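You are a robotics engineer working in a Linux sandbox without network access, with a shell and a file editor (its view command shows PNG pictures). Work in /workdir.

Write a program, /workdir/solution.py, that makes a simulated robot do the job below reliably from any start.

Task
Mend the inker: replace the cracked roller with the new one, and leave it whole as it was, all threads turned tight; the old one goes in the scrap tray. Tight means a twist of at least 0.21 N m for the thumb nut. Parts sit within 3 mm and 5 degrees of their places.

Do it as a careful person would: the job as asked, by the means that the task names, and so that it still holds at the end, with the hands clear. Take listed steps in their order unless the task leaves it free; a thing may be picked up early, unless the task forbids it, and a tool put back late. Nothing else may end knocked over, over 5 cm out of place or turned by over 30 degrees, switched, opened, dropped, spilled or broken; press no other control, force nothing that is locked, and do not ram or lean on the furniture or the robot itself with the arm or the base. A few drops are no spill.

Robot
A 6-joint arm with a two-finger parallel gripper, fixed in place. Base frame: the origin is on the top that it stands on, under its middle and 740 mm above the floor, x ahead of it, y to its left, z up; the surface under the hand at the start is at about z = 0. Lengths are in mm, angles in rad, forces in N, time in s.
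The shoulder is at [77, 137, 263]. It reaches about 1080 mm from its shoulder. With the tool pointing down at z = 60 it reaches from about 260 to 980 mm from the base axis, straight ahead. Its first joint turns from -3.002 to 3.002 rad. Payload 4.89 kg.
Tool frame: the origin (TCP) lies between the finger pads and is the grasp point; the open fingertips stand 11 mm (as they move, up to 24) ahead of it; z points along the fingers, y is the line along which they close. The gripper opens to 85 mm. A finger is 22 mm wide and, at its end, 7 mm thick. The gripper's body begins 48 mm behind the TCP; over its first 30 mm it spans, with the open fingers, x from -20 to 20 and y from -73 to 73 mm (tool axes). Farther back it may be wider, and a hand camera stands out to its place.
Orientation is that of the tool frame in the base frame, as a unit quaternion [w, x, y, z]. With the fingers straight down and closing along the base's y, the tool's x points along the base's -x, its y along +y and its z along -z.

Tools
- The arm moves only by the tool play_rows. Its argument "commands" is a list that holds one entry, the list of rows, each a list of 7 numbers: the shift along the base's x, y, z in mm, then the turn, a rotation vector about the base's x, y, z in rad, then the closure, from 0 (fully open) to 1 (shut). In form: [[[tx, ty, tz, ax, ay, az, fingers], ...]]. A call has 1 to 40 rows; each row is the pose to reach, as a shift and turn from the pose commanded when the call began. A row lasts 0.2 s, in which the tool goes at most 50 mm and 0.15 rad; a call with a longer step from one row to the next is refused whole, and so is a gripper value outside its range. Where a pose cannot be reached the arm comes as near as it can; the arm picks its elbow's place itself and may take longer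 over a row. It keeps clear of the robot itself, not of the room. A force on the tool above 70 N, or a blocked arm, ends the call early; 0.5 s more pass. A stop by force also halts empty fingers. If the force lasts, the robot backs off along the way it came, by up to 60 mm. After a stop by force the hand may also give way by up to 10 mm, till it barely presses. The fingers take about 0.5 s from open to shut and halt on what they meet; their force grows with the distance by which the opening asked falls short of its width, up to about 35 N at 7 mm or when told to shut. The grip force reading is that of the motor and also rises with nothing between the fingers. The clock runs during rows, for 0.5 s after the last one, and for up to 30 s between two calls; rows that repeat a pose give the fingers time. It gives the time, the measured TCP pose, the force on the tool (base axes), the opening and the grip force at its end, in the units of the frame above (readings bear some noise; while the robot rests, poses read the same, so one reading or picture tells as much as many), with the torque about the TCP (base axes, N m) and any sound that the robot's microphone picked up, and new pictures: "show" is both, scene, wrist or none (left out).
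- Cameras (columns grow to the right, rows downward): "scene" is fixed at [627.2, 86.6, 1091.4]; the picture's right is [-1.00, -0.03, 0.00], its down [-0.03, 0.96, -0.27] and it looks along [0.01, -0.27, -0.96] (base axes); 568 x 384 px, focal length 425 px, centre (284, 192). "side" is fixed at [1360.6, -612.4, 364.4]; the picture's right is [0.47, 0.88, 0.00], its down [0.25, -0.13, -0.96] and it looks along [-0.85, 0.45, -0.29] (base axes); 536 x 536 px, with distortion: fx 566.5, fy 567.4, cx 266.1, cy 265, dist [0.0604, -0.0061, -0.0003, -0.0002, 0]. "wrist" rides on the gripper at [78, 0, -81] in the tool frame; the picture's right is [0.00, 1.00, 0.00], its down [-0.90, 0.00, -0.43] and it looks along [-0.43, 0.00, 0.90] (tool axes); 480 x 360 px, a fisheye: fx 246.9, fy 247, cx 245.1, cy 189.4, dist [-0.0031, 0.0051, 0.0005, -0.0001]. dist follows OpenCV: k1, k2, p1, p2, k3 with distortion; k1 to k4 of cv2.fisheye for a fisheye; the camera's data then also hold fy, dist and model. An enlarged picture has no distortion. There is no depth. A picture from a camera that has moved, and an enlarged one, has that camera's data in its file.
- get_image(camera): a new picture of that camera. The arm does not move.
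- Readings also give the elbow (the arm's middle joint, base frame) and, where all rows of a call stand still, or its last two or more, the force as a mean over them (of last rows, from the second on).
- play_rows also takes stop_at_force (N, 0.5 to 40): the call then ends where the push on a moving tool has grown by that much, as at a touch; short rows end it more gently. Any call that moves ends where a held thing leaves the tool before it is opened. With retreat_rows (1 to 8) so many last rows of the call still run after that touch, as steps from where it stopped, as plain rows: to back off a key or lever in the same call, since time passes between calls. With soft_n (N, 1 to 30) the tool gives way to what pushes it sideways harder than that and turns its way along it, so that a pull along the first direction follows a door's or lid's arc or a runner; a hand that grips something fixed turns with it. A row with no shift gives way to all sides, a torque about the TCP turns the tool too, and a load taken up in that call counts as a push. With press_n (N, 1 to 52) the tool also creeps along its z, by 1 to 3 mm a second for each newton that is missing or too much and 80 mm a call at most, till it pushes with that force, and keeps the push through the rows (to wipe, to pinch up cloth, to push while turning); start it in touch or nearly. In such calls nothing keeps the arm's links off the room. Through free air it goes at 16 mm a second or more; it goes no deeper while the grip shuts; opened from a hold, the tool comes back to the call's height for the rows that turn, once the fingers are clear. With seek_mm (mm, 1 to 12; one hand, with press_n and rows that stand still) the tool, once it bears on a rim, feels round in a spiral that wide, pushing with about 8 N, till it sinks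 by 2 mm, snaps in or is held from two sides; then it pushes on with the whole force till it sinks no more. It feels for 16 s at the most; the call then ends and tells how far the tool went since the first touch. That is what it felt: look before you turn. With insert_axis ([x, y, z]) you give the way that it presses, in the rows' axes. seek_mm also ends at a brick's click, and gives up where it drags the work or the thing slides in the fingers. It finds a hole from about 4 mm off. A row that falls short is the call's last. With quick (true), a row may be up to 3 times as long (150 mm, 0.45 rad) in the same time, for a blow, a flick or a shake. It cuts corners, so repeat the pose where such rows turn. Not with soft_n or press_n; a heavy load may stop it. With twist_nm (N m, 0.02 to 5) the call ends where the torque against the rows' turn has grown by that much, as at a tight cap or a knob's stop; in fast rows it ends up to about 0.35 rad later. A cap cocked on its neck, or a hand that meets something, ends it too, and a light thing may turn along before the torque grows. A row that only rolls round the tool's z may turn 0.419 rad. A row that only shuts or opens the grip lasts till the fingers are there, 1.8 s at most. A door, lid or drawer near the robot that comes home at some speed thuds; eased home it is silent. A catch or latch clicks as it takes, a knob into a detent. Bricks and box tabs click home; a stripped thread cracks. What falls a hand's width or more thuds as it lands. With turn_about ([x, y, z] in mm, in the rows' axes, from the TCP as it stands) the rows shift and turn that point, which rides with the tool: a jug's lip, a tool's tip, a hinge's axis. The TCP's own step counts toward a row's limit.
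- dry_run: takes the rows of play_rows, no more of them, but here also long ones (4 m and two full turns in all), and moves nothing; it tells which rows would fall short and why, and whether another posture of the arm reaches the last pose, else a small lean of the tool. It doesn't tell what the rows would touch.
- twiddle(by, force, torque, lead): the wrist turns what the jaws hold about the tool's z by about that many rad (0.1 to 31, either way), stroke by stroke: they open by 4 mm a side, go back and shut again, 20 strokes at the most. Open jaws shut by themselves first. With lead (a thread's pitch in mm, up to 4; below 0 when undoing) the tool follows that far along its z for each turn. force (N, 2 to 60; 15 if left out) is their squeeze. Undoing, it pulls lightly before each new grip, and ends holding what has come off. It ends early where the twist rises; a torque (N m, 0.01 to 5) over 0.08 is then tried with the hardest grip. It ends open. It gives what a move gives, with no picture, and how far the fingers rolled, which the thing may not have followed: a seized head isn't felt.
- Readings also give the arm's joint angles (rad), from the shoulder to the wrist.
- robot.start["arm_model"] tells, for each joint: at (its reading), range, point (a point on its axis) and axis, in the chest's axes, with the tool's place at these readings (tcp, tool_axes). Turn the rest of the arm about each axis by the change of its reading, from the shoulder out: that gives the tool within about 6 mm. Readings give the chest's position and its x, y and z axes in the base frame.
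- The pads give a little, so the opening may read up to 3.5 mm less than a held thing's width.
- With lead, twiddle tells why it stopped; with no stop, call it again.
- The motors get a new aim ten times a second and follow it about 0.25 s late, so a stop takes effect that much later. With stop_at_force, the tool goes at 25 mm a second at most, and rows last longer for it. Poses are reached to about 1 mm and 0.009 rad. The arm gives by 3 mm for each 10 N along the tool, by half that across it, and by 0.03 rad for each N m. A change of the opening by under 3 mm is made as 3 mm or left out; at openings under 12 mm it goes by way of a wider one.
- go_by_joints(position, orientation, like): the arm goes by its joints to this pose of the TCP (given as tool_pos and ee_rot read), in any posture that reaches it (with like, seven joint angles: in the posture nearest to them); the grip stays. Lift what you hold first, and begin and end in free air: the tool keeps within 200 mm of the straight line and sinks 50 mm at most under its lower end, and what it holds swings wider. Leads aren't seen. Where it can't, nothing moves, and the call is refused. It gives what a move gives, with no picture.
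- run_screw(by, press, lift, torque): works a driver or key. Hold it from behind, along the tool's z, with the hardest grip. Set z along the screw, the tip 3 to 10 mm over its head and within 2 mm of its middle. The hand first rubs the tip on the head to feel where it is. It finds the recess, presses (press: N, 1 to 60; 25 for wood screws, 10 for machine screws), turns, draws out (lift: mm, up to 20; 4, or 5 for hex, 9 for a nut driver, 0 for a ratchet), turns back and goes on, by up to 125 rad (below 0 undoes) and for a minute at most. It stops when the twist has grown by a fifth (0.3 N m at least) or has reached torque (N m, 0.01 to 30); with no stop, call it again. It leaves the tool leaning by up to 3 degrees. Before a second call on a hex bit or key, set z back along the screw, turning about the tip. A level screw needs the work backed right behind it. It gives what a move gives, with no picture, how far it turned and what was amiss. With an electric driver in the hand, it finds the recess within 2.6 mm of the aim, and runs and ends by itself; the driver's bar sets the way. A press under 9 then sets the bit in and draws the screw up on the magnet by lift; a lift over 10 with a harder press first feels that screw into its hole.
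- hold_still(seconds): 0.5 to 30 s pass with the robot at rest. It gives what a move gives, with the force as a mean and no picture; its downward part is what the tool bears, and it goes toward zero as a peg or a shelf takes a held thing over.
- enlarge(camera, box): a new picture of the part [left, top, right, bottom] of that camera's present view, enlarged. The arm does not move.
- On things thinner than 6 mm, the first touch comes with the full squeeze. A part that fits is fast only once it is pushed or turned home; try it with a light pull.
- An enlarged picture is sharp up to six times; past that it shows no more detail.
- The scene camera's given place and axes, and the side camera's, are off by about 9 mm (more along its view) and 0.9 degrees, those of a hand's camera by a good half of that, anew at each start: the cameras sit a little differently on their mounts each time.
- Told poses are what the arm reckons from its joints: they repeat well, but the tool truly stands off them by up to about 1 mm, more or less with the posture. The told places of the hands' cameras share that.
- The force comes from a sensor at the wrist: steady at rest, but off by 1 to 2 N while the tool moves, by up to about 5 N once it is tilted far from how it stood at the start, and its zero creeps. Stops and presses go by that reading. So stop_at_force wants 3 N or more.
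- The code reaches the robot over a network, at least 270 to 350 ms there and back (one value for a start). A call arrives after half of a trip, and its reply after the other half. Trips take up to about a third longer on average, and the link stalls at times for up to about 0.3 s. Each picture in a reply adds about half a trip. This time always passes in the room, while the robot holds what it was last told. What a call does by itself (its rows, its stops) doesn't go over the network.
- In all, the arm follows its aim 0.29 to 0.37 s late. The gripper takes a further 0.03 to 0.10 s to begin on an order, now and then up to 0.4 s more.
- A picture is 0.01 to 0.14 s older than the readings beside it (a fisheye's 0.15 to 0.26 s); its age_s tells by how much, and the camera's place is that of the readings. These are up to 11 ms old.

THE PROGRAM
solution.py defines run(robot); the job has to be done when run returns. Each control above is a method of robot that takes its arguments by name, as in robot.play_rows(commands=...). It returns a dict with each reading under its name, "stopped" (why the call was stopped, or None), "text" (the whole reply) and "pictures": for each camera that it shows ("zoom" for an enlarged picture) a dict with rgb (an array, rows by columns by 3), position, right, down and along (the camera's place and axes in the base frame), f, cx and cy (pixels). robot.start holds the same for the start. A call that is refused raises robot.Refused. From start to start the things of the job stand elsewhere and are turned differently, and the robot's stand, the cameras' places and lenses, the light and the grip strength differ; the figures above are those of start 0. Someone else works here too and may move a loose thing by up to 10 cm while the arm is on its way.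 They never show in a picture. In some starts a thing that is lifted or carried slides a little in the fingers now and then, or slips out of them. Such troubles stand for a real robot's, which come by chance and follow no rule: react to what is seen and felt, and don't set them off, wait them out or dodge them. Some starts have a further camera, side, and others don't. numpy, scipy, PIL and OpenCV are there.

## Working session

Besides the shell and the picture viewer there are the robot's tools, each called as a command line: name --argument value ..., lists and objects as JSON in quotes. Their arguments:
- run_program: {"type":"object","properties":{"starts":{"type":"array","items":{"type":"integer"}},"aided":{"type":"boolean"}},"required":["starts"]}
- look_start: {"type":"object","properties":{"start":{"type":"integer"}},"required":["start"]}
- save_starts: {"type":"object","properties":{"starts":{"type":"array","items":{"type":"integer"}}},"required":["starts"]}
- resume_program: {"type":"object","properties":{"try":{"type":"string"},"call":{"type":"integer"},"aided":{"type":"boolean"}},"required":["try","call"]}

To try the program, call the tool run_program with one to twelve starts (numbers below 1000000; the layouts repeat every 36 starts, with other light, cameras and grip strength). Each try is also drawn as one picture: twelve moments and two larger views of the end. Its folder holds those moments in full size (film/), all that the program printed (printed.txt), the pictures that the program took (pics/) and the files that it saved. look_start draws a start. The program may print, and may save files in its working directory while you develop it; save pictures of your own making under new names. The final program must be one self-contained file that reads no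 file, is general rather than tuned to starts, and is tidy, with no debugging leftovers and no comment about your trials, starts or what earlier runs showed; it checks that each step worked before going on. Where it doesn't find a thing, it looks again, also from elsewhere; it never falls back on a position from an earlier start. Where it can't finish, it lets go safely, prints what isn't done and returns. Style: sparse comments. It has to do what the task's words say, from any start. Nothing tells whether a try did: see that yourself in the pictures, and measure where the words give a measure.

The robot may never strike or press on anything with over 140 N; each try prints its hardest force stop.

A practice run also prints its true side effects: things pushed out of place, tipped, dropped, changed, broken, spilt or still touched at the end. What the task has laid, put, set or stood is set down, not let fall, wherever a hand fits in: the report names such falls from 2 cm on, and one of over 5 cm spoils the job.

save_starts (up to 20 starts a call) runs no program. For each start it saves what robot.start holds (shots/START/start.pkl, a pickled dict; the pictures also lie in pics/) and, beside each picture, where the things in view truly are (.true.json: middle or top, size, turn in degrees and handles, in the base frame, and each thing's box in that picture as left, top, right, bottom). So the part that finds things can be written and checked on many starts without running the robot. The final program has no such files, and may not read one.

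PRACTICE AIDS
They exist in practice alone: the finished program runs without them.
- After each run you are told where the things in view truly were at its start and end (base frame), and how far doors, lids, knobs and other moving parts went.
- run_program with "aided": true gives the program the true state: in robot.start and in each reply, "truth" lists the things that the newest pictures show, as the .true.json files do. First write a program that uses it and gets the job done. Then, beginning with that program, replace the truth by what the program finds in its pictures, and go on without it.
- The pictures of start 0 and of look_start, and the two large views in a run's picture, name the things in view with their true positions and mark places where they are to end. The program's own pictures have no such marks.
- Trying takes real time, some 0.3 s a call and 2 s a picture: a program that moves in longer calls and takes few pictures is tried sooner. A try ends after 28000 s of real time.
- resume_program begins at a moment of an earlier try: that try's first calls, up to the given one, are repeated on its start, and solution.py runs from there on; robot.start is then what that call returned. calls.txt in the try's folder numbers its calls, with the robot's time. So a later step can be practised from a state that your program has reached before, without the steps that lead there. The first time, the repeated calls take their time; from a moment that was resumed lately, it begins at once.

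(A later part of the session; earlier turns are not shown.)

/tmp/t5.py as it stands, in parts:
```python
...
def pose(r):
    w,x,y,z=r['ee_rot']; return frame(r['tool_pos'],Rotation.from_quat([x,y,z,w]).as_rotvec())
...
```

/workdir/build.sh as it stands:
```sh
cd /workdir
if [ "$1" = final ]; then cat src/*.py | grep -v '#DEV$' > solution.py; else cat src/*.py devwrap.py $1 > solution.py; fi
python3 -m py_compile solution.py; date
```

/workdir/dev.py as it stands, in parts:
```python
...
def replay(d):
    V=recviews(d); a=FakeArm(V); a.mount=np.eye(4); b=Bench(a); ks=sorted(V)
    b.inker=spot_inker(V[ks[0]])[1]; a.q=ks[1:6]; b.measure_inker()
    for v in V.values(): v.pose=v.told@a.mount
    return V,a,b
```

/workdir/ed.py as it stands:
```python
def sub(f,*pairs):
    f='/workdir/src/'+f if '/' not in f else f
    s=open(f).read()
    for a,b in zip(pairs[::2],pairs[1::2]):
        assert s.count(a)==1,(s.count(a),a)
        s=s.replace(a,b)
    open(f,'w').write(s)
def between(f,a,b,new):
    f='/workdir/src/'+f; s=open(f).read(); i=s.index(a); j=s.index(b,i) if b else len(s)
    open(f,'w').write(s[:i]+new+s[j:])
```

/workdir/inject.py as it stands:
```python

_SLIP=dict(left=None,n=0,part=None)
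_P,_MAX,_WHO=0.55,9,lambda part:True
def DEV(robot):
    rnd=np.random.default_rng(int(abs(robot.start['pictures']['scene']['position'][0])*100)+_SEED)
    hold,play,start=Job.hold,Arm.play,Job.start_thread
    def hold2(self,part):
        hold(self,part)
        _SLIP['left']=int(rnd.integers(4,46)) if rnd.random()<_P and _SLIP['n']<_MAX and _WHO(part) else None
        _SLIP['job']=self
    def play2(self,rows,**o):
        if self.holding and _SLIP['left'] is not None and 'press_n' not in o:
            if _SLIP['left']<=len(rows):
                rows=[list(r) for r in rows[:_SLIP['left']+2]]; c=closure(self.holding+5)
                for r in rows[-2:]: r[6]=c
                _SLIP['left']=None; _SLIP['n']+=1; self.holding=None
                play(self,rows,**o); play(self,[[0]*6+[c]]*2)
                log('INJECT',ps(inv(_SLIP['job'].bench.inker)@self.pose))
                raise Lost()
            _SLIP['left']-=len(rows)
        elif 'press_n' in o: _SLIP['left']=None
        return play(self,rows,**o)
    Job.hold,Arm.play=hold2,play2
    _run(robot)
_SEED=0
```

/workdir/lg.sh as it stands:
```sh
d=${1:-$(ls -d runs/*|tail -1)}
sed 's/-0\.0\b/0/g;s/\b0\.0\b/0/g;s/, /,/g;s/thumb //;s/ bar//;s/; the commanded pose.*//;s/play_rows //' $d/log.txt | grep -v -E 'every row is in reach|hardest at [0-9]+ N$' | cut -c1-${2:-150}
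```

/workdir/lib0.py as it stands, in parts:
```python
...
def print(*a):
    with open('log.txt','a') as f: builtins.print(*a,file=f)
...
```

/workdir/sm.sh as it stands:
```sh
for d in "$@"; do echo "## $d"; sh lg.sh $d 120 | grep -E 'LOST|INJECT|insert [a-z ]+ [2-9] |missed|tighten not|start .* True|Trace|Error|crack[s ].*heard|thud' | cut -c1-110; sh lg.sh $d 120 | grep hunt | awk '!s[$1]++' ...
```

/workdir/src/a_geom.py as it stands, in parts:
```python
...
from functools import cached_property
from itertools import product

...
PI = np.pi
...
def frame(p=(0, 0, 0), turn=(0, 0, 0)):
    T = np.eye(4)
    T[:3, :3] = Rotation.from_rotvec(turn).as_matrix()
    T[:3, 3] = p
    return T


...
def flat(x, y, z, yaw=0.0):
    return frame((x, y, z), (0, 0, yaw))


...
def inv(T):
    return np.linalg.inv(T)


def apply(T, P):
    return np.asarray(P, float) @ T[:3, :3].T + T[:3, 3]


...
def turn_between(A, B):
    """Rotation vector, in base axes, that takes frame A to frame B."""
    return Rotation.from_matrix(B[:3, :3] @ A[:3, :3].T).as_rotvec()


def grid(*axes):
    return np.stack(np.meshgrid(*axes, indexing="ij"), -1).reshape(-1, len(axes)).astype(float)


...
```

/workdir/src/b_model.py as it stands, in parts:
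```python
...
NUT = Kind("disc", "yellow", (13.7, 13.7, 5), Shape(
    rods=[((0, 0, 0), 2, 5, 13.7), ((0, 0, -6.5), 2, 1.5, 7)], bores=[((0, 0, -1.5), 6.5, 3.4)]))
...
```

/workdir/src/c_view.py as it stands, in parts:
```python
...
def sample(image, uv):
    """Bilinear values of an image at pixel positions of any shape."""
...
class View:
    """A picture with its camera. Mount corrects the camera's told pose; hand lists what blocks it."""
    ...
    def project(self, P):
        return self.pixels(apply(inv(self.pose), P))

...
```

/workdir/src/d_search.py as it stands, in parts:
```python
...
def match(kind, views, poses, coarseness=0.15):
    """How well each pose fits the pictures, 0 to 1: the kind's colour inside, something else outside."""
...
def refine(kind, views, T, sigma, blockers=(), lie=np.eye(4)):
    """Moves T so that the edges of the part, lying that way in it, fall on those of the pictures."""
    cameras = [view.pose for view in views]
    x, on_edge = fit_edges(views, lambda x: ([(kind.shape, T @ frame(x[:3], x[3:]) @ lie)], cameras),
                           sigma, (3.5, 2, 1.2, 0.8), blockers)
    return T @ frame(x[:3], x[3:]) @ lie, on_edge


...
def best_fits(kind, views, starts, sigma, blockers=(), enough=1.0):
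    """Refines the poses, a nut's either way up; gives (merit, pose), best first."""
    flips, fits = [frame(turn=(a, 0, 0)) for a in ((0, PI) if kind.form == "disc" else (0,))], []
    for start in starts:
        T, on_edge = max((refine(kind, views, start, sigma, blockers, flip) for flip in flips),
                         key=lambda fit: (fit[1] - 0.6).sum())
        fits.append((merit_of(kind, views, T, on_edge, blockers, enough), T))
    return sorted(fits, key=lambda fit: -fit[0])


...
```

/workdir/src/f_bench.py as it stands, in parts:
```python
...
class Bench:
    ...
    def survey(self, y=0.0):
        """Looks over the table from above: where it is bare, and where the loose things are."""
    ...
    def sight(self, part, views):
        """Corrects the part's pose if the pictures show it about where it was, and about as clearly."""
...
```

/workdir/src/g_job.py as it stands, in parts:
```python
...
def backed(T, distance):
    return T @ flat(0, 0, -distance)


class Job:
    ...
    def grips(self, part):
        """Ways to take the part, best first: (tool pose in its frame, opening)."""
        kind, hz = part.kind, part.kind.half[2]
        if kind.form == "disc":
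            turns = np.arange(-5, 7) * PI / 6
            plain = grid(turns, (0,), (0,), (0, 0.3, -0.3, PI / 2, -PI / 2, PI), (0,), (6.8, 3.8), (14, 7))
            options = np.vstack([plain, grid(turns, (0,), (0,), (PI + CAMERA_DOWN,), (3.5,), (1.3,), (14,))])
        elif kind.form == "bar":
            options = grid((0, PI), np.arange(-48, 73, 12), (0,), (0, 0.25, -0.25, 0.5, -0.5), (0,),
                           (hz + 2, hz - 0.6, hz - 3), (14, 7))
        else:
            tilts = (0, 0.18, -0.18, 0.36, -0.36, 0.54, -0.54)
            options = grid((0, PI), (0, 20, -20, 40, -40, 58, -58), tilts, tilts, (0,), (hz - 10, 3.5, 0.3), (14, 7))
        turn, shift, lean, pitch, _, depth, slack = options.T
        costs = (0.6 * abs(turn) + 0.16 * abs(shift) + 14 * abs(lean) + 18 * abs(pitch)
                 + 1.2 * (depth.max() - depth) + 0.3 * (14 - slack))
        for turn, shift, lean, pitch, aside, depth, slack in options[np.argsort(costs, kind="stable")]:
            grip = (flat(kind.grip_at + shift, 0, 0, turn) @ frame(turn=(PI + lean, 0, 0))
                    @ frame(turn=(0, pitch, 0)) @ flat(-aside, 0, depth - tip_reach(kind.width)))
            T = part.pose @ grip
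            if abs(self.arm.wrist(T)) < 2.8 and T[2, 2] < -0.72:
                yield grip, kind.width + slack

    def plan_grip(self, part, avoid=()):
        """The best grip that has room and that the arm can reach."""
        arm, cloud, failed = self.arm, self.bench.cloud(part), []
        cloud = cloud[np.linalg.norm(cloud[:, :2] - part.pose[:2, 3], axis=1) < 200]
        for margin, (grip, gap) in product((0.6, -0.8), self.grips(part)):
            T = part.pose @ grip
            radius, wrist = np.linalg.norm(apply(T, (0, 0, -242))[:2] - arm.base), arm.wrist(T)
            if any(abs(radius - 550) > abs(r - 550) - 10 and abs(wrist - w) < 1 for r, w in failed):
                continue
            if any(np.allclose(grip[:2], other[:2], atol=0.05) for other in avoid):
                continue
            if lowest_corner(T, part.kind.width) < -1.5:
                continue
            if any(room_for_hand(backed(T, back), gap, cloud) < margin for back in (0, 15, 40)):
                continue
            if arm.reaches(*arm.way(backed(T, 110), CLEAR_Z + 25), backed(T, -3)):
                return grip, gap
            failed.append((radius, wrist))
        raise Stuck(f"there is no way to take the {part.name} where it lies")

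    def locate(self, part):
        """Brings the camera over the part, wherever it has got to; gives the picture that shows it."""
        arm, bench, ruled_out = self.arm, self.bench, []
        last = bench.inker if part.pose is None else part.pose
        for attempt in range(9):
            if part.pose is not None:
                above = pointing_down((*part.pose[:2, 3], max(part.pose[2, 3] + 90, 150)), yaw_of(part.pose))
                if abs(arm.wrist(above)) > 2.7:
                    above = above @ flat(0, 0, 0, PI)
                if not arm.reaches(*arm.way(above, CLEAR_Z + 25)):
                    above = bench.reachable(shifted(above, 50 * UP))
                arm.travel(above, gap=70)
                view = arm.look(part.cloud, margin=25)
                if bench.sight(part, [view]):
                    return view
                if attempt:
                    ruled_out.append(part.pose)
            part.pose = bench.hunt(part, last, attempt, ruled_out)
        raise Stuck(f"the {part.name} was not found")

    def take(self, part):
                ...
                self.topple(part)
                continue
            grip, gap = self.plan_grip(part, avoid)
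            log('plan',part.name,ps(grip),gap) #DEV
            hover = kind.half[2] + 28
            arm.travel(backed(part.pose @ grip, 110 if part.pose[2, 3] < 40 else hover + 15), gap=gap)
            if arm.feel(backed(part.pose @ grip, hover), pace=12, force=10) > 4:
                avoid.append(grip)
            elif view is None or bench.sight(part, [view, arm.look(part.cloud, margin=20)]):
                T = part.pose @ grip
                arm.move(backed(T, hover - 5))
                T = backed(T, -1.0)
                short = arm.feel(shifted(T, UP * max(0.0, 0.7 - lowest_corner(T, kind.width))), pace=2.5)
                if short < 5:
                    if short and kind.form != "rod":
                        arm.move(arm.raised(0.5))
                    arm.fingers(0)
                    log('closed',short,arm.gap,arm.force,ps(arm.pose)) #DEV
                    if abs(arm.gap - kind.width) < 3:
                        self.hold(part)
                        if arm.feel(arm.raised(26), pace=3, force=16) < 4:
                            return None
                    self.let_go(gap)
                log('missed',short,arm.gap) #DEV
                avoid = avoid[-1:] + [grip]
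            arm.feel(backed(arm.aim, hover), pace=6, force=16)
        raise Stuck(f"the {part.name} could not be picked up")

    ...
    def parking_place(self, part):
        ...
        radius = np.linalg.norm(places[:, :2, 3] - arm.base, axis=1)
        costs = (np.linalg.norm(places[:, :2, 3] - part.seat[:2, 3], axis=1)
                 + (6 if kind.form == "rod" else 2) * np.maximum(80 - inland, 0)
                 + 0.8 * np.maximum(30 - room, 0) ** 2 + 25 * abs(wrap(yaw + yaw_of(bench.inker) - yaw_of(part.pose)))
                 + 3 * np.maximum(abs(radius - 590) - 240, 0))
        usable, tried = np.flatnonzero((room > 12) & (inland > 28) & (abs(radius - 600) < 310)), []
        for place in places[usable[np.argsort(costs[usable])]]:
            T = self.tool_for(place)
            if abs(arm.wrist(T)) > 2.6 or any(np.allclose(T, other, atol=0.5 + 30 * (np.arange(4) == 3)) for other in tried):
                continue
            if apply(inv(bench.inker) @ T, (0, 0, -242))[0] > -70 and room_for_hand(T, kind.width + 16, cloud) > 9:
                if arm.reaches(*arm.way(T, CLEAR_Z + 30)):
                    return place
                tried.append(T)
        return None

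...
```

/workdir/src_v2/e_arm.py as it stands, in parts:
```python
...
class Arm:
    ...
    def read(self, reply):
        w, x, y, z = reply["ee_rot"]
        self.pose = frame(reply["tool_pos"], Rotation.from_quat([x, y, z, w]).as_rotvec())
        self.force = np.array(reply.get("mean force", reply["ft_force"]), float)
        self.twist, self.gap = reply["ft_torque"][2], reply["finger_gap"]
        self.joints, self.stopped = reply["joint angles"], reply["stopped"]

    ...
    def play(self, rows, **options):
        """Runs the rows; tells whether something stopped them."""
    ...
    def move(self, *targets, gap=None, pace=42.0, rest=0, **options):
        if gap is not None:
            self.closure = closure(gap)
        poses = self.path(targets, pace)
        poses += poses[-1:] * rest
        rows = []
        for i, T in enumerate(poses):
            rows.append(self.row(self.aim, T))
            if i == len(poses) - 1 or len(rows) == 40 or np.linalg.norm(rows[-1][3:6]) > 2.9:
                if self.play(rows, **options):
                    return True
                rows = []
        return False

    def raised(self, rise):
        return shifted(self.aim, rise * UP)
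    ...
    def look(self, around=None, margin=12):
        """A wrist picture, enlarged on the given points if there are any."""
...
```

View /tmp/m.png

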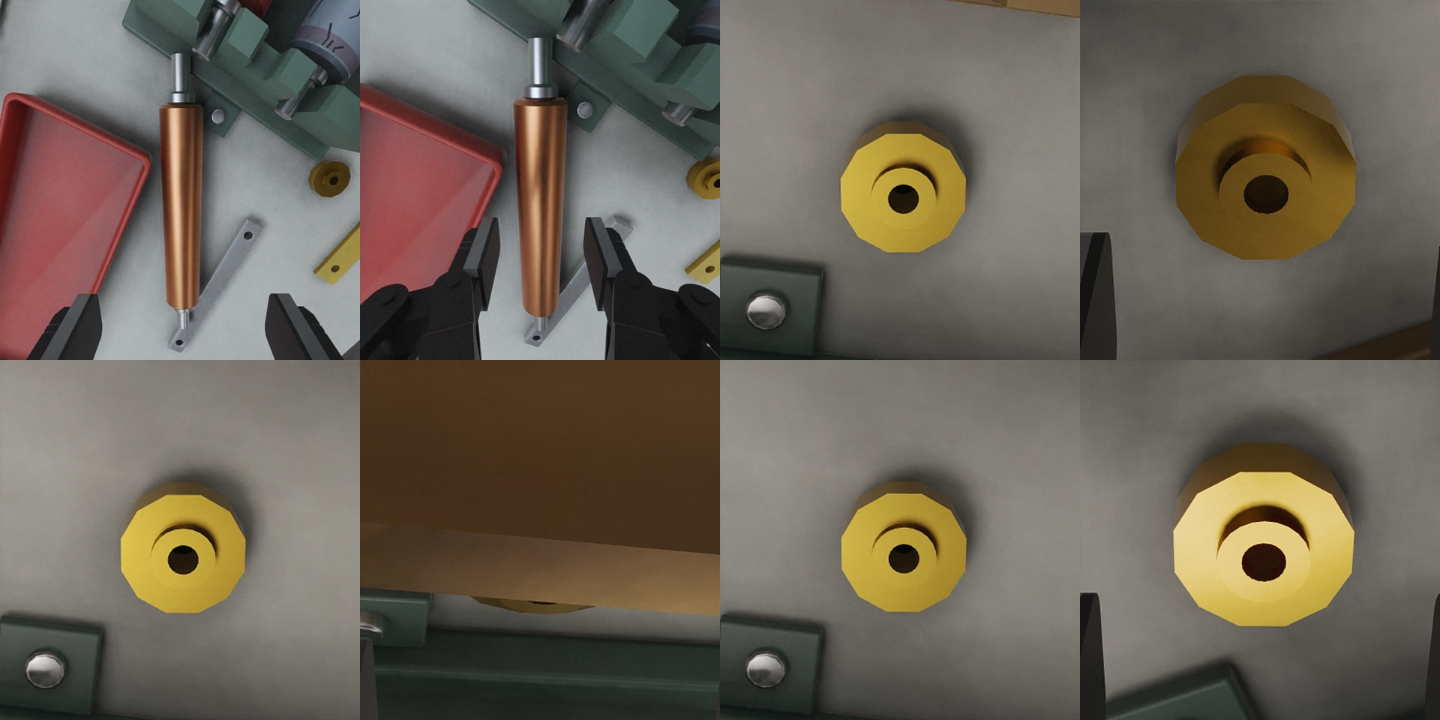

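```bash
cd /workdir && sh lg.sh runs/016_start33 110 | awk '/== first nut screw/{f=1} f' | grep -E '==|sight|plan|park|grip|start|down' | head -40; grep -h down runs/01[456]*/log.txt | awk '{print $NF}' | sort | uniq -c
cat > /tmp/flip.py <<'E'
import re,sys
exec(open('dev.py').read())
S=[]
for d in sys.argv[2:]:
    log=lambda *a:None; V,a,b=replay(d)
    for l in open(d+'/log.txt'):
        m=re.match(r'\[(\d+)\] (sight|grip|hunt) (.*? nut) ([\d.]+) \(([-\d.]+),([-\d.]+),([-\d.]+) y([-\d.]+) p([-\d.]+) r([-\d.]+)( FLIP)?\) ERR (\[.*\]) t(\d+)',l)
        if m and np.abs(eval(m.group(12))).max()<4 and not (S and S[-1][:2]==(d,int(m.group(1)))):
            v=V[int(m.group(1))]; x,y,z,ya,p,r=map(float,m.group(5,6,7,8,9,10))
            if m.group(11): r=180-r
            T=flat(x,y,z,np.radians(ya))@frame(turn=(0,-np.radians(p),0))@frame(turn=(np.radians(r),0,0))
            if m.group(2)=='grip': T=v.tool@frame(turn=(PI,0,0))@T
            v.hand=[]
            S.append((d,int(m.group(1)),m.group(2),int(m.group(13)),T,{k:x for k,x in v.__dict__.items() if k not in('lab','hsv','clear')}))
pickle.dump(S,open(sys.argv[1],'wb'))
E
(python3 /tmp/flip.py /tmp/n1.pk runs/016_start{24,30,32,33} & python3 /tmp/flip.py /tmp/n2.pk runs/013_start27 runs/015_start{20,21,13} runs/014_start{2,8,9}; wait)
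```

```text
[649] == first nut screw
[652] sight first nut 1.46 (628.9,-133.7,4.9 y-75.3 p0.3 r-0.4 FLIP) ERR [0.9,0.3,-0.6] t180
[653] plan first nut (-5.1,-8.8,-20.7 y-120.0 p35.0 r0.0) 41.4
[657] sight first nut 1.63 (628.8,-133.7,4.9 y-64.6 p0.2 r0.0 FLIP) ERR [0.8,0.3,-0.6] t180
[662] grip first nut 1.4 (4.6,0,-23.5 y-180.0 p-34.9 r0.2 FLIP) ERR [0.1,1.0,-0.5] t180
[663] park first nut (24.0,-190.0,15.0 y0.1 p-89.9 r0.0)
[666] grip first nut 1.41 (4.7,-0.1,-23.3 y180.0 p-34.9 r0.2 FLIP) ERR [0.3,0.7,-0.7] t90
[671] == first nut screw
[674] sight first nut 1.42 (627.3,-238.1,13.2 y159.2 p-89.7 r-0.3) ERR [0.3,1.0,0.2] t90
[675] plan first nut (0,-17.3,0 y-118.9 p-90.0 r0.0) 41.4
[678] sight first nut 1.49 (627.5,-238.4,13.3 y136.2 p0 r-89.8) ERR [0.5,0.7,0.3] t90
[683] grip first nut 1.31 (0,0,-16.8 y-0.4 p89.9 r0.0) ERR [0.5,1.3,0.1] t90
[684] park first nut (24.0,-190.0,14.1 y0 p54.9 r-0.2)
[686] grip first nut 1.31 (0,0,-16.8 y-0.5 p90.0 r0.0) ERR [0.6,0.8,-0.1] t55
[691] == first nut screw
[694] sight first nut 1.85 (632.0,-230.9,5.6 y64.0 p-16.1 r4.9) ERR [-1.3,-1.2,-2.9] t0
[695] plan first nut (0,0,17.3 y-30.0 p0.0 r0.0 FLIP) 41.4
[699] sight first nut 1.54 (633.4,-229.3,8.2 y-43.7 p-0.1 r0.2) ERR [0.4,0.7,-0.3] t0
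[704] grip first nut 1.45 (-0.4,-0.1,-16.6 y0.0 p0.1 r0.3) ERR [0.3,0.8,0.2] t0
[706] grip first nut 1.43 (-0.4,0,-16.7 y0.0 p0.1 r0.3) ERR [0,0.9,-0.4] t0
[708] grip first nut 1.43 (-0.4,0,-16.7 y0.0 p0.1 r0.4) ERR [0.5,0.2,0.3] t0
[717] start 1.33 False 0.04 [-4.5,0.7,4.1] [588.3,-140.3,118.6] ecc [1.17,-0.49]
[770] down 1.64 (0,0,-0.1 y0 p0 r0) ERR [0.9,0.4,0.4] t0
[775] sight cracked roller 1.58 (653.4,-391.3,23.0 y141.0 p0.1 r0.0) ERR [1.4,0.7,0] t13
     54 t0
```

```bash
cd /workdir && cat > /tmp/flip2.py <<'E'
exec(open('dev.py').read())
S=pickle.load(open('/tmp/n1.pk','rb'))+pickle.load(open('/tmp/n2.pk','rb'))
def face(v,T):
    s=np.sign(apply(inv(T),v.eye)[2])
    a,r=grid(np.arange(32)*PI/16,np.arange(5.2,11.5,.4)).T
    P=apply(T,np.column_stack([r*np.cos(a),r*np.sin(a),5*s+0*r]))
    L=sample(v.lab[...,0].copy(),v.project(P)).reshape(32,-1)
    st=np.abs(L[:,2:]-L[:,:-2]).max(1)/np.median(L)
    return np.sort(st)[-8]
R={}
for d,k,what,t,T,dd in S:
    v=View.__new__(View); v.__dict__.update(dd); v.lab=cv2.GaussianBlur(cv2.cvtColor(v.rgb.astype(np.float32)/255,cv2.COLOR_RGB2Lab),(0,0),.6)
    if 20<t<160: continue
    if T[2,2]<0: T=T@frame(turn=(PI,0,0))
    f=[refine(NUT,[v],T,(3,3,2.5,.15,.15,.03),(),frame(turn=(a,0,0))) for a in (0,PI)]
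    sc=[round(float((f[1][1]-th).sum()-(f[0][1]-th).sum()),1) for th in (.6,.4)]
    R.setdefault((what,t>90),[]).append((*sc,round(float(face(v,f[0][0])),3),d[-2:],k))
for k,v in R.items():
    print(k,len(v))
    for j in range(3):
        w=sorted(v,key=lambda x:x[j]*(1 if k[1] else -1)); print('   ',[(x[j],x[3],x[4]) for x in w[:5]])
E
python3 /tmp/flip2.py
```

```text
('sight', False) 65
    [(-9.6, '24', 530), (-9.6, '32', 79), (-9.6, '21', 460), (-10.6, '33', 694), (-17.6, '24', 605)]
    [(-6.4, '24', 530), (-6.4, '32', 79), (-6.4, '21', 460), (-7.4, '33', 694), (-12.4, '24', 605)]
    [(0.219, '24', 605), (0.131, '24', 600), (0.093, '24', 100), (0.09, '21', 398), (0.086, 't2', 138)]
('grip', False) 98
    [(-15.0, '24', 610), (-17.4, 't2', 132), (-19.0, '24', 615), (-20.0, 't8', 129), (-20.0, 't8', 461)]
    [(-10.0, '24', 610), (-12.6, 't2', 132), (-14.0, '24', 615), (-15.0, 't8', 129), (-15.0, 't8', 461)]
    [(0.339, '33', 137), (0.327, 't8', 387), (0.294, '21', 129), (0.291, '33', 593), (0.286, '33', 595)]
('hunt', False) 3
    [(-13.2, '24', 96), (-18.4, '24', 527), (-23.4, '21', 389)]
    [(-7.8, '24', 96), (-13.6, '24', 527), (-18.6, '21', 389)]
    [(0.049, '24', 527), (0.023, '24', 96), (0.019, '21', 389)]
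('hunt', True) 2
    [(-3.4, '33', 80), (-0.4, '32', 144)]
    [(1.4, '33', 80), (4.4, '32', 144)]
    [(0.09, '33', 80), (0.102, '32', 144)]
('sight', True) 10
    [(-5.6, '32', 520), (-0.2, '32', 147), (2.8, '32', 524), (12.6, '32', 510), (15.6, '32', 516)]
    [(-1.4, '32', 520), (4.2, '32', 147), (7.2, '32', 524), (17.4, '32', 510), (20.4, '32', 516)]
    [(0.073, '32', 520), (0.293, '33', 84), (0.392, '33', 652), (0.594, '32', 510), (0.684, '33', 657)]
('grip', True) 1
    [(15.0, '33', 662)]
    [(19.0, '33', 662)]
    [(1.161, '33', 662)]
```

```bash
cd /workdir && python3 - <<'E'
from ed import *
between('d_search.py','''    flips, fits = [frame''','''        fits.append((merit_of''','''    fits = []
    for start in starts:
        T, on_edge = refine(kind, views, start, sigma, blockers)
        if kind.form == "disc":
            T, on_edge = max((refine(kind, views, T, sigma, blockers, frame(turn=(a, 0, 0))) for a in (0, PI)),
                             key=lambda fit: (fit[1] - 0.35).sum())
''')
sub('e_arm.py','''                if self.play(rows, **options):
                    return True
''','''                if self.play(rows, **options):
                    return True
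                if not alike(self.aim, T, 8, 0.06):
                    self.stopped = "it fell short"
                    return True
''')
sub('a_geom.py','''def grid(*axes):''','''def alike(A, B, distance, angle):
    return np.linalg.norm(A[:3, 3] - B[:3, 3]) < distance and np.linalg.norm(turn_between(A, B)) < angle


def grid(*axes):''')
sub('g_job.py','''            options = grid((0, PI), np.arange(-48, 73, 12), (0,), (0, 0.25, -0.25, 0.5, -0.5), (0,),
                           (hz + 2, hz - 0.6, hz - 3), (14, 7))
''','''            tilts = (0, 0.25, -0.25, 0.5, -0.5)
            options = grid((0, PI), np.arange(-48, 85, 12), tilts, tilts, (0,), (hz + 2, hz - 0.6, hz - 3), (14, 7))
''',
'''        for margin, (grip, gap) in product((0.6, -0.8), self.grips(part)):
''','''        grips = list(self.grips(part))
        roomy = product((3.0,), grips[:40] if part.pose[2, 3] < 35 else [])
        for margin, (grip, gap) in chain(roomy, product((0.6, -0.8), grips)):
''',
'''            if any(np.allclose(grip[:2], other[:2], atol=0.05) for other in avoid):
''','''            if any(abs(grip[0, 3] - other[0, 3]) < 11 and abs(grip[:3, 1] @ other[:3, 1]) > 0.95 for other in avoid):
''',
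'''            elif view is None or bench.sight(part, [view, arm.look(part.cloud, margin=20)]):
''','''            elif view is None or (bench.sight(part, [view, arm.look(part.cloud, margin=20)])
                                  and alike(arm.aim, backed(part.pose @ grip, hover), 30, 0.35)):
''',
'''any(np.allclose(T, other, atol=0.5 + 30 * (np.arange(4) == 3)) for other in tried)''','''any(alike(T, other, 40, 0.6) for other in tried)''',
'''                    ruled_out.append(part.pose)
''','''                    ruled_out.append(part.pose)
            if attempt == 0:
                bench.survey()
''',
'''avoid = avoid[-1:] + [grip]''','''avoid = avoid[-2:] + [grip]''')
sub('a_geom.py','from itertools import product','from itertools import chain, product')
E
sed -n '/def take/,/def topple/p' src/g_job.py
```

```text
    def take(self, part):
        arm, bench, kind, avoid = self.arm, self.bench, part.kind, []
        for _ in range(6):
            view = None if part.untouched else self.locate(part)
            part.untouched = False
            stud = self.stud_under(part)
            if stud is not None:
                return self.unscrew(part, stud)
            if kind.form == "bar" and abs(part.pose[2, 1]) > 0.85:
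                self.topple(part)
                continue
            grip, gap = self.plan_grip(part, avoid)
            log('plan',part.name,ps(grip),gap) #DEV
            hover = kind.half[2] + 28
            arm.travel(backed(part.pose @ grip, 110 if part.pose[2, 3] < 40 else hover + 15), gap=gap)
            if arm.feel(backed(part.pose @ grip, hover), pace=12, force=10) > 4:
                avoid.append(grip)
            elif view is None or (bench.sight(part, [view, arm.look(part.cloud, margin=20)])
                                  and alike(arm.aim, backed(part.pose @ grip, hover), 30, 0.35)):
                T = part.pose @ grip
                arm.move(backed(T, hover - 5))
                T = backed(T, -1.0)
                short = arm.feel(shifted(T, UP * max(0.0, 0.7 - lowest_corner(T, kind.width))), pace=2.5)
                if short < 5:
                    if short and kind.form != "rod":
                        arm.move(arm.raised(0.5))
                    arm.fingers(0)
                    log('closed',short,arm.gap,arm.force,ps(arm.pose)) #DEV
                    if abs(arm.gap - kind.width) < 3:
                        self.hold(part)
                        if arm.feel(arm.raised(26), pace=3, force=16) < 4:
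                            return None
                    self.let_go(gap)
                log('missed',short,arm.gap) #DEV
                avoid = avoid[-2:] + [grip]
            arm.feel(backed(arm.aim, hover), pace=6, force=16)
        raise Stuck(f"the {part.name} could not be picked up")

    def topple(self, part):
```

```bash
cd /workdir && python3 - <<'E'
s=open('inject.py').read()
s=s.replace("_P,_MAX,_WHO=0.55,9,lambda part:True","_P,_MAX,_WHO=0.55,12,lambda part:part.kind.form!='rod'").replace("integers(4,46)","integers(9,34)").replace('_SEED=0','_SEED=1')
open('inject.py','w').write(s)
E
cat > inj.sh <<'E'
for d in "$@"; do echo "## $d"; sh lg.sh $d 120 | awk '/==/{s=$3" "$4" "$5} /INJECT/{printf "%s %s %s; ",$1,s,$3}' | sed 's/\.[0-9]//g;s/first //g;s/second //g'; echo; sh sm.sh $d | grep -E 'missed|insert|tighten|start '; sh lg.sh $d 140 | grep -E 'its limit|out of reach' | grep -v dry_run; done
E
rm -rf runs/00* runs/01[0-2]*; sh build.sh inject.py
```

```text
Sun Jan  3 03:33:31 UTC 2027
```

run_program --starts '[34,35,3,17,30,32,40,41]' --aided true

```text
start 34: the program ran to its end; ended at 1452 s after 761 calls; force stops 1, the hardest at 70 N; side effects: none; picture: runs/017_start34/film.png
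truly, at the start (base frame, mm): damper roller middle [418.0, -176.0, 42.0], turned 135.0 degrees; new roller middle [270.0, 144.0, 25.0], turned 51.0 degrees; copper rider middle [438.0, -156.0, 60.0], turned 135.0 degrees; keeper bar middle [506.0, -223.0, 78.0], turned 135.0 degrees; keeper bar middle [371.0, -88.0, 78.0], turned 135.0 degrees; finger guard middle [485.0, -109.0, 86.0], turned 135.0 degrees; thumb nut middle [553.0, -177.0, 95.0], turned 135.0 degrees; thumb nut middle [417.0, -41.0, 95.0], turned 135.0 degrees; cracked roller middle [459.0, -135.0, 42.0], turned 135.0 degrees; scrap tray inside top [622.0, -410.0, 4.0], turned 135.0 degrees; inker leaflet middle [266.0, -345.0, 133.0], turned 131.0 degrees
truly, at the end (base frame, mm): damper roller middle [418.0, -176.0, 42.0], turned 135.0 degrees; new roller middle [459.0, -135.0, 42.0], turned 135.0 degrees; copper rider middle [439.0, -156.0, 60.0], turned 135.0 degrees; keeper bar middle [506.0, -224.0, 78.0], turned 135.0 degrees; keeper bar middle [370.0, -88.0, 78.0], turned -45.0 degrees; finger guard middle [485.0, -109.0, 86.0], turned 135.0 degrees; thumb nut middle [553.0, -177.0, 95.0], turned -119.0 degrees; thumb nut middle [417.0, -41.0, 95.0], turned -98.0 degrees; cracked roller middle [625.0, -411.0, 23.0], turned 135.0 degrees; scrap tray inside top [622.0, -410.0, 4.0], turned 135.0 degrees; scrap tray middle [622.0, -410.0, 15.0], turned 135.0 degrees; chemical bottle middle [552.0, -750.0, 107.0], turned 125.0 degrees; inker leaflet middle [266.0, -345.0, 133.0], turned 131.0 degrees
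The inker is mended.

start 35: the program ran to its end; ended at 410 s after 205 calls; force stops 0; side effects: none; picture: runs/017_start35/film.png
truly, at the start (base frame, mm): damper roller middle [453.0, -211.0, 42.0], turned 135.0 degrees; new roller middle [432.0, 34.0, 19.0], turned -136.0 degrees; copper rider middle [474.0, -191.0, 60.0], turned 135.0 degrees; keeper bar middle [542.0, -259.0, 78.0], turned 135.0 degrees; keeper bar middle [406.0, -123.0, 78.0], turned 135.0 degrees; finger guard middle [520.0, -144.0, 86.0], turned 135.0 degrees; thumb nut middle [588.0, -212.0, 95.0], turned 135.0 degrees; thumb nut middle [453.0, -76.0, 95.0], turned 135.0 degrees; cracked roller middle [494.0, -170.0, 42.0], turned 135.0 degrees; scrap tray inside top [658.0, -445.0, 4.0], turned 135.0 degrees
truly, at the end (base frame, mm): damper roller middle [453.0, -211.0, 42.0], turned 135.0 degrees; new roller middle [432.0, 34.0, 19.0], turned -136.0 degrees; copper rider middle [474.0, -191.0, 60.0], turned 135.0 degrees; keeper bar middle [542.0, -259.0, 78.0], turned 135.0 degrees; keeper bar middle [406.0, -123.0, 78.0], turned 135.0 degrees; finger guard middle [520.0, -144.0, 86.0], turned 135.0 degrees; thumb nut middle [626.0, -200.0, 7.0], turned 138.0 degrees; thumb nut middle [484.0, -50.0, 13.0], turned 156.0 degrees; cracked roller middle [494.0, -170.0, 42.0], turned 135.0 degrees; scrap tray inside top [658.0, -445.0, 4.0], turned 135.0 degrees; roller cradle middle [326.0, 116.0, 19.0], turned 127.0 degrees
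Stopped: the second thumb nut was not found. Not done: take off the second thumb nut; look over the table; take off the finger guard; take off the first keeper bar; take off the second keeper bar; take off the copper rider; look over the table; put the cracked roller in the scrap tray; fit the new roller; refit the copper rider; refit the second keeper bar; refit the first keeper bar; refit the finger guard; screw the second thumb nut tight; screw the first thumb nut tight; check the scrap tray.

start 3: the program ran to its end; ended at 989 s after 520 calls; force stops 0; side effects: none; picture: runs/017_start3/film.png
truly, at the start (base frame, mm): damper roller middle [418.0, -176.0, 42.0], turned 135.0 degrees; new roller middle [289.0, 139.0, 25.0], turned 49.0 degrees; copper rider middle [438.0, -156.0, 60.0], turned 135.0 degrees; keeper bar middle [506.0, -223.0, 78.0], turned 135.0 degrees; keeper bar middle [371.0, -88.0, 78.0], turned 135.0 degrees; finger guard middle [485.0, -109.0, 86.0], turned 135.0 degrees; thumb nut middle [553.0, -177.0, 95.0], turned 135.0 degrees; thumb nut middle [417.0, -41.0, 95.0], turned 135.0 degrees; cracked roller middle [459.0, -135.0, 42.0], turned 135.0 degrees; scrap tray inside top [622.0, -410.0, 4.0], turned 135.0 degrees; inker leaflet middle [307.0, -438.0, 133.0], turned 145.0 degrees
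truly, at the end (base frame, mm): 
Stopped: there is no way to take the finger guard where it lies. Not done: refit the finger guard; screw the second thumb nut tight; screw the first thumb nut tight; check the scrap tray.

start 17: the program ran to its end; ended at 288 s after 140 calls; force stops 0; side effects: none; picture: runs/017_start17/film.png
truly, at the start (base frame, mm): damper roller middle [321.0, -520.0, 42.0], turned 90.0 degrees; new roller middle [467.0, -416.0, 19.0], turned -91.0 degrees; copper rider middle [350.0, -520.0, 60.0], turned 90.0 degrees; keeper bar middle [350.0, -616.0, 78.0], turned 90.0 degrees; keeper bar middle [350.0, -424.0, 78.0], turned 90.0 degrees; finger guard middle [416.0, -520.0, 86.0], turned 90.0 degrees; thumb nut middle [416.0, -616.0, 95.0], turned 90.0 degrees; thumb nut middle [416.0, -424.0, 95.0], turned 90.0 degrees; cracked roller middle [379.0, -520.0, 42.0], turned 90.0 degrees; scrap tray inside top [300.0, -830.0, 4.0], turned 90.0 degrees; inker leaflet middle [96.0, -553.0, 133.0], turned 85.0 degrees; scrap tray middle [300.0, -830.0, 15.0], turned 90.0 degrees
truly, at the end (base frame, mm): damper roller middle [321.0, -520.0, 42.0], turned 90.0 degrees; new roller middle [467.0, -416.0, 19.0], turned -91.0 degrees; copper rider middle [350.0, -520.0, 60.0], turned 90.0 degrees; keeper bar middle [350.0, -616.0, 78.0], turned 90.0 degrees; keeper bar middle [350.0, -424.0, 78.0], turned 90.0 degrees; finger guard middle [416.0, -520.0, 86.0], turned 90.0 degrees; thumb nut middle [447.0, -588.0, 7.0], turned 21.0 degrees; thumb nut middle [416.0, -424.0, 95.0], turned 90.0 degrees; cracked roller middle [379.0, -520.0, 42.0], turned 90.0 degrees; scrap tray inside top [300.0, -830.0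, 4.0], turned 90.0 degrees; roller cradle middle [350.0, -210.0, 19.0], turned 90.0 degrees
Stopped: the first thumb nut was not found. Not done: take off the first thumb nut; take off the second thumb nut; look over the table; take off the finger guard; take off the first keeper bar; take off the second keeper bar; take off the copper rider; look over the table; put the cracked roller in the scrap tray; fit the new roller; refit the copper rider; refit the second keeper bar; refit the first keeper bar; refit the finger guard; screw the second thumb nut tight; screw the first thumb nut tight; check the scrap tray.

start 30: the program ran to its end; ended at 1410 s after 704 calls; force stops 0; side effects: none; picture: runs/017_start30/film.png
truly, at the start (base frame, mm): damper roller middle [453.0, -141.0, 42.0], turned 135.0 degrees; new roller middle [262.0, 215.0, 26.0], turned 45.0 degrees; copper rider middle [474.0, -120.0, 60.0], turned 135.0 degrees; keeper bar middle [542.0, -188.0, 78.0], turned 135.0 degrees; keeper bar middle [406.0, -52.0, 78.0], turned 135.0 degrees; finger guard middle [520.0, -74.0, 86.0], turned 135.0 degrees; thumb nut middle [588.0, -141.0, 95.0], turned 135.0 degrees; thumb nut middle [453.0, -6.0, 95.0], turned 135.0 degrees; cracked roller middle [494.0, -100.0, 42.0], turned 135.0 degrees; scrap tray inside top [658.0, -375.0, 4.0], turned 135.0 degrees; inker leaflet middle [330.0, -382.0, 133.0], turned 137.0 degrees; scrap tray middle [658.0, -375.0, 15.0], turned 135.0 degrees
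truly, at the end (base frame, mm): damper roller middle [453.0, -141.0, 42.0], turned 135.0 degrees; new roller middle [495.0, -100.0, 42.0], turned 135.0 degrees; copper rider middle [474.0, -120.0, 60.0], turned 135.0 degrees; keeper bar middle [542.0, -188.0, 78.0], turned 135.0 degrees; keeper bar middle [406.0, -53.0, 78.0], turned 135.0 degrees; finger guard middle [521.0, -74.0, 86.0], turned 135.0 degrees; thumb nut middle [588.0, -141.0, 95.0], turned -127.0 degrees; thumb nut middle [453.0, -6.0, 95.0], turned -54.0 degrees; cracked roller middle [657.0, -372.0, 23.0], turned 135.0 degrees; scrap tray inside top [658.0, -375.0, 4.0], turned 135.0 degrees; scrap tray middle [658.0, -375.0, 15.0], turned 135.0 degrees; inker leaflet middle [330.0, -382.0, 133.0], turned 137.0 degrees; chemical bottle middle [587.0, -714.0, 107.0], turned 125.0 degrees
The inker is mended.

start 32: the program ran to its end; ended at 1396 s after 728 calls; force stops 0; side effects: none; picture: runs/017_start32/film.png
truly, at the start (base frame, mm): damper roller middle [321.0, -420.0, 42.0], turned 90.0 degrees; new roller middle [472.0, -372.0, 19.0], turned -74.0 degrees; copper rider middle [350.0, -420.0, 60.0], turned 90.0 degrees; keeper bar middle [350.0, -516.0, 78.0], turned 90.0 degrees; keeper bar middle [350.0, -324.0, 78.0], turned 90.0 degrees; finger guard middle [416.0, -420.0, 86.0], turned 90.0 degrees; thumb nut middle [416.0, -516.0, 95.0], turned 90.0 degrees; thumb nut middle [416.0, -324.0, 95.0], turned 90.0 degrees; cracked roller middle [379.0, -420.0, 42.0], turned 90.0 degrees; scrap tray inside top [300.0, -730.0, 4.0], turned 90.0 degrees; roller cradle middle [350.0, -110.0, 19.0], turned 90.0 degrees; inker leaflet middle [82.0, -460.0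, 133.0], turned 80.0 degrees
truly, at the end (base frame, mm): damper roller middle [321.0, -420.0, 42.0], turned 90.0 degrees; new roller middle [380.0, -420.0, 42.0], turned -90.0 degrees; copper rider middle [350.0, -420.0, 60.0], turned 90.0 degrees; keeper bar middle [350.0, -515.0, 78.0], turned 90.0 degrees; keeper bar middle [351.0, -323.0, 78.0], turned -90.0 degrees; finger guard middle [417.0, -420.0, 86.0], turned 90.0 degrees; thumb nut middle [416.0, -516.0, 95.0], turned 66.0 degrees; thumb nut middle [416.0, -324.0, 95.0], turned -47.0 degrees; cracked roller middle [302.0, -731.0, 23.0], turned 89.0 degrees; scrap tray inside top [300.0, -730.0, 4.0], turned 90.0 degrees; scrap tray middle [300.0, -730.0, 15.0], turned 90.0 degrees; inker leaflet middle [82.0, -460.0, 133.0], turned 80.0 degrees; chemical bottle middle [10.0, -920.0, 107.0], turned 80.0 degrees
The inker is mended.

start 40: the program ran to its end; ended at 661 s after 323 calls; force stops 0; side effects: none; picture: runs/017_start40/film.png
truly, at the start (base frame, mm): damper roller middle [453.0, -282.0, 42.0], turned 135.0 degrees; new roller middle [367.0, 33.0, 19.0], turned -70.0 degrees; copper rider middle [474.0, -262.0, 60.0], turned 135.0 degrees; keeper bar middle [542.0, -330.0, 78.0], turned 135.0 degrees; keeper bar middle [406.0, -194.0, 78.0], turned 135.0 degrees; finger guard middle [520.0, -215.0, 86.0], turned 135.0 degrees; thumb nut middle [588.0, -283.0, 95.0], turned 135.0 degrees; thumb nut middle [453.0, -147.0, 95.0], turned 135.0 degrees; cracked roller middle [494.0, -241.0, 42.0], turned 135.0 degrees; scrap tray inside top [658.0, -516.0, 4.0], turned 135.0 degrees; inker leaflet middle [334.0, -524.0, 133.0], turned 137.0 degrees;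 roller cradle middle [255.0, -42.0, 19.0], turned 135.0 degrees; scrap tray middle [658.0, -516.0, 15.0], turned 135.0 degrees
truly, at the end (base frame, mm): damper roller middle [453.0, -282.0, 42.0], turned 135.0 degrees; new roller middle [495.0, -241.0, 42.0], turned -45.0 degrees; copper rider middle [474.0, -262.0, 60.0], turned 135.0 degrees; keeper bar middle [691.0, -399.0, 4.0], turned -135.0 degrees; keeper bar middle [356.0, -150.0, 4.0], turned 137.0 degrees; finger guard middle [588.0, -149.0, 3.0], turned 135.0 degrees; thumb nut middle [665.0, -282.0, 7.0], turned -157.0 degrees; thumb nut middle [476.0, -122.0, 7.0], turned 149.0 degrees; cracked roller middle [659.0, -517.0, 23.0], turned 135.0 degrees; scrap tray inside top [658.0, -516.0, 4.0], turned 135.0 degrees; roller cradle middle [255.0, -42.0, 19.0], turned 135.0 degrees; inker leaflet middle [334.0, -524.0, 133.0], turned 137.0 degrees
Stopped: there is no way to take the second keeper bar where it lies. Not done: refit the second keeper bar; refit the first keeper bar; refit the finger guard; screw the second thumb nut tight; screw the first thumb nut tight; check the scrap tray.

start 41: the program ran to its end; ended at 1231 s after 623 calls; force stops 1, the hardest at 70 N; side effects: none; picture: runs/017_start41/film.png
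truly, at the start (base frame, mm): damper roller middle [489.0, -247.0, 42.0], turned 135.0 degrees; new roller middle [389.0, 84.0, 19.0], turned 69.0 degrees; copper rider middle [509.0, -226.0, 60.0], turned 135.0 degrees; keeper bar middle [577.0, -294.0, 78.0], turned 135.0 degrees; keeper bar middle [441.0, -158.0, 78.0], turned 135.0 degrees; finger guard middle [556.0, -180.0, 86.0], turned 135.0 degrees; thumb nut middle [624.0, -247.0, 95.0], turned 135.0 degrees; thumb nut middle [488.0, -112.0, 95.0], turned 135.0 degrees; cracked roller middle [530.0, -206.0, 42.0], turned 135.0 degrees; scrap tray inside top [693.0, -481.0, 4.0], turned 135.0 degrees
truly, at the end (base frame, mm): damper roller middle [488.0, -247.0, 42.0], turned 135.0 degrees; new roller middle [530.0, -205.0, 42.0], turned 135.0 degrees; copper rider middle [509.0, -226.0, 60.0], turned 135.0 degrees; keeper bar middle [577.0, -294.0, 78.0], turned 135.0 degrees; keeper bar middle [441.0, -158.0, 78.0], turned 135.0 degrees; finger guard middle [556.0, -180.0, 86.0], turned 135.0 degrees; thumb nut middle [624.0, -247.0, 95.0], turned -113.0 degrees; thumb nut middle [488.0, -112.0, 95.0], turned -52.0 degrees; cracked roller middle [693.0, -480.0, 23.0], turned 135.0 degrees; scrap tray inside top [693.0, -481.0, 4.0], turned 135.0 degrees; scrap tray middle [693.0, -481.0, 15.0], turned 135.0 degrees; chemical bottle middle [622.0, -820.0, 107.0], turned 125.0 degrees; inker leaflet middle [303.0, -380.0, 133.0], turned 140.0 degrees
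The inker is mended.
```

```bash
cd /workdir; sh inj.sh runs/017_*; for s in 35 17; do echo "# $s"; sh lg.sh runs/017_start$s 110 | tac | awk '/INJECT/{print;exit}1' | tac | grep -v -E 'survey|level' | awk '!s[$1]++' | head -9; done;  for s in 3 40; do sh lg.sh runs/017_start$s 130 | grep -v survey| tail -7; done
```

```text
## runs/017_start17
[71] nut park (84,-99,145; 
## runs/017_start3
[70] nut park (82,-102,143; [144] nut park (144,140,60; [174] finger guard park (128,-29,143; [190] keeper park (6,-105,143; [370] keeper insert (-22,-95,126; [393] keeper insert (-23,-96,121; [416] keeper insert (-23,-96,105; 
[466] missed 7.71 35.6
[479] missed 3.2 28.8
[492] missed 3.02 28.8
[503] missed 8.72 29.5
[514] missed 8.76 29.5
## runs/017_start30
[71] nut park (107,-98,144; [133] nut park (128,139,65; [171] keeper park (96,-253,94; [189] keeper park (73,199,103; [312] keeper insert (-23,95,145; [340] keeper insert (25,95,125; [386] keeper insert (-24,-96,126; [439] finger guard insert (159,-10,130; [457] finger guard insert (65,-0,125; [478] finger guard insert (66,-1,105; [494] finger guard insert (66,0,142; [510] finger guard insert (66,-1,143; 
## runs/017_start32
[137] nut park (151,180,86; [158] finger guard park (63,-280,128; [176] keeper park (112,-293,123; [194] keeper park (111,275,84; [298] keeper insert (89,246,148; [323] keeper insert (9,141,148; [388] keeper insert (128,60,50; [458] finger guard insert (65,-56,143; [485] finger guard insert (65,-0,136; [506] finger guard insert (65,-0,107; [522] finger guard insert (66,0,142; [578] nut screw (99,128,142; 
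[343] missed 30.61 22.4
[353] missed 30.4 22.4
## runs/017_start34
[73] nut park (88,-97,144; [148] nut park (144,139,118; [169] finger guard park (136,-20,119; [185] keeper park (66,-213,142; [201] keeper park (29,76,143; [392] keeper insert (184,342,51; [475] finger guard insert (66,0,114; [497] finger guard insert (66,-0,121; [518] finger guard insert (66,0,106; [536] finger guard insert (66,0,130; [582] nut screw (66,95,116; [610] nut screw (65,95,124; 
[227] missed 0 29.9
[226]   ! stopped in row 1: the force on the tool passed its limit at 70 N (the readings are from after the stop)
## runs/017_start35
[74] nut park (104,-116,143; [136] nut park (98,97,144; 
## runs/017_start40
[132] nut park (100,98,144; [186] keeper park (208,76,118; [305] keeper insert (-23,96,146; 
## runs/017_start41
[72] nut park (111,-159,143; [135] nut park (85,111,144; [165] finger guard park (160,-19,143; [181] keeper park (3,-154,142; [208] keeper park (49,179,54; [439] finger guard insert (65,-0,126; 
[339] insert second keeper 2 left 17.1 spare 0 [[0.9,0.1,14.6],[1.4,-0.4,12.8]] [-0.7,-0.3,-0.1]
[353] insert second keeper 3 left 13.68 spare 0 [[-0.1,-1.3,14.1],[-0.5,-0.9,14.0]] [-1.4,-0.7,0.4]
[365] insert second keeper 4 left -0.25 spare 0 [[-0.1,0.6,-0.2],[0.3,0.3,-0.2]] [-0.5,-0.1,0.9]
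[380] missed 0 30.0
[392] missed 0 30.0
[391]   ! stopped in row 2: the force on the tool passed its limit at 70 N (the readings are from after the stop)
# 35
[136] INJECT (98.6,97.9,144.0 y143.3 p-0.2 r-0.1 FLIP)
[141] sight second nut 0.74 (481.8,-54.6,8.2 y-139.7 p-7.2 r-4.4) ERR [-2.1,-4.4,-6.3] t90
[147] hunt second nut 1.29 (495.2,-125.1,75.1 y99.2 p24.9 r-23.0) ERR [11.8,-74.4,60.9] t90
[150] sight second nut 0.49 (497.2,-124.8,75.5 y143.1 p3.5 r-35.6) ERR [13.6,-74.1,61.2] t90
[154] hunt second nut 0.91 (462.7,-88.6,82.6 y138.6 p5.5 r13.5) ERR [-21.6,-38.7,68.1] t90
[157] sight second nut 0.33 (464.0,-85.3,81.8 y116.6 p1.2 r12.0) ERR [-20.3,-35.4,67.4] t90
[161] hunt second nut 0.87 (487.2,-104.5,97.3 y47.5 p-3.2 r-48.3) ERR [4.0,-55.3,83.3] t90
[164] sight second nut 0.54 (500.9,-118.8,95.8 y48.0 p6.4 r-48.3) ERR [17.8,-69.5,81.8] t90
[168] hunt second nut 0.73 (570.1,-196.0,90.5 y55.6 p59.2 r-1.8 FLIP) ERR [-56.5,2.9,84.2] t0
# 17
[71] INJECT (84.4,-99.8,145.0 y-155.6 p-0.1 r-0.1 FLIP)
[76] sight first nut 0.55 (413.8,-617.8,93.6 y149.2 p45.6 r8.8) ERR [-34.3,-29.5,85.5] t180
[83] hunt first nut 1.39 (446.5,-588.0,2.8 y71.9 p-7.2 r-9.3 FLIP) ERR [-0.2,0.1,-2.7] t180
[87] sight first nut 0.58 (441.2,-605.1,13.5 y178.0 p0.0 r90.0) ERR [-5.9,-18.6,6.5] t180
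[92] hunt first nut 1.06 (412.2,-514.7,71.2 y153.1 p-29.4 r45.7) ERR [-4.0,-92.0,-24.5] t0
[95] sight first nut 0.63 (407.7,-490.7,71.4 y-13.3 p0.2 r-59.8) ERR [-8.6,-67.9,-24.3] t0
[99] hunt first nut 1.12 (413.6,-462.7,77.5 y131.3 p-26.8 r20.1) ERR [-2.4,-39.5,-18.7] t0
[102] sight first nut 0.71 (410.0,-476.9,76.9 y-24.5 p-2.7 r41.7 FLIP) ERR [-5.6,-52.0,-17.0] t0
[106] hunt first nut 1.09 (422.2,-411.3,117.3 y139.7 p-0.2 r72.9 FLIP) ERR [5.3,11.6,22.8] t0
[508] plan finger guard (78.0,0,23.5 y0.0 p14.3 r0.0 FLIP) 29.0
[511] sight finger guard 1.75 (513.5,-91.7,2.2 y132.1 p-0.1 r-0.3) 
[511]   level 1.76 (513.4,-91.6,3.0 y132.1 p0.0 r0) 
[514] missed 8.76 29.5
[518] sight finger guard 1.81 (513.1,-91.5,2.3 y132.1 p-0.3 r0) 
[518]   level 1.81 (513.1,-91.6,3.0 y132.1 p0.0 r0) 
[520] cpu 54.32
[316] hunt second keeper 1.18 (356.6,-149.5,13.4 y46.4 p0.7 r59.4) ERR [0.6,0.5,9.4] t0
[316] hunt second keeper 1.17 (429.7,-316.7,13.9 y133.9 p1.4 r28.7) ERR [73.7,-166.7,9.9] t0
[319] sight second keeper 1.74 (356.2,-149.9,2.3 y46.6 p-1.0 r-1.2) ERR [0.2,0.1,-1.7] t0
[319]   level 1.72 (356.3,-149.7,4.5 y46.6 p0.0 r0) ERR [0.3,0.3,0.5] t0
[320]   ! dry_run would fall short: row 3,4,5,6,7 (row 3: the arm would meet the robot's body; short by 18.0 mm and 0.052 rad; no 
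[321]   ! dry_run would fall short: row 23,24,25,26,27,28,29,30 (row 23: the arm would meet the robot's body; short by 2.0 mm and 
[323] cpu 41.77
```

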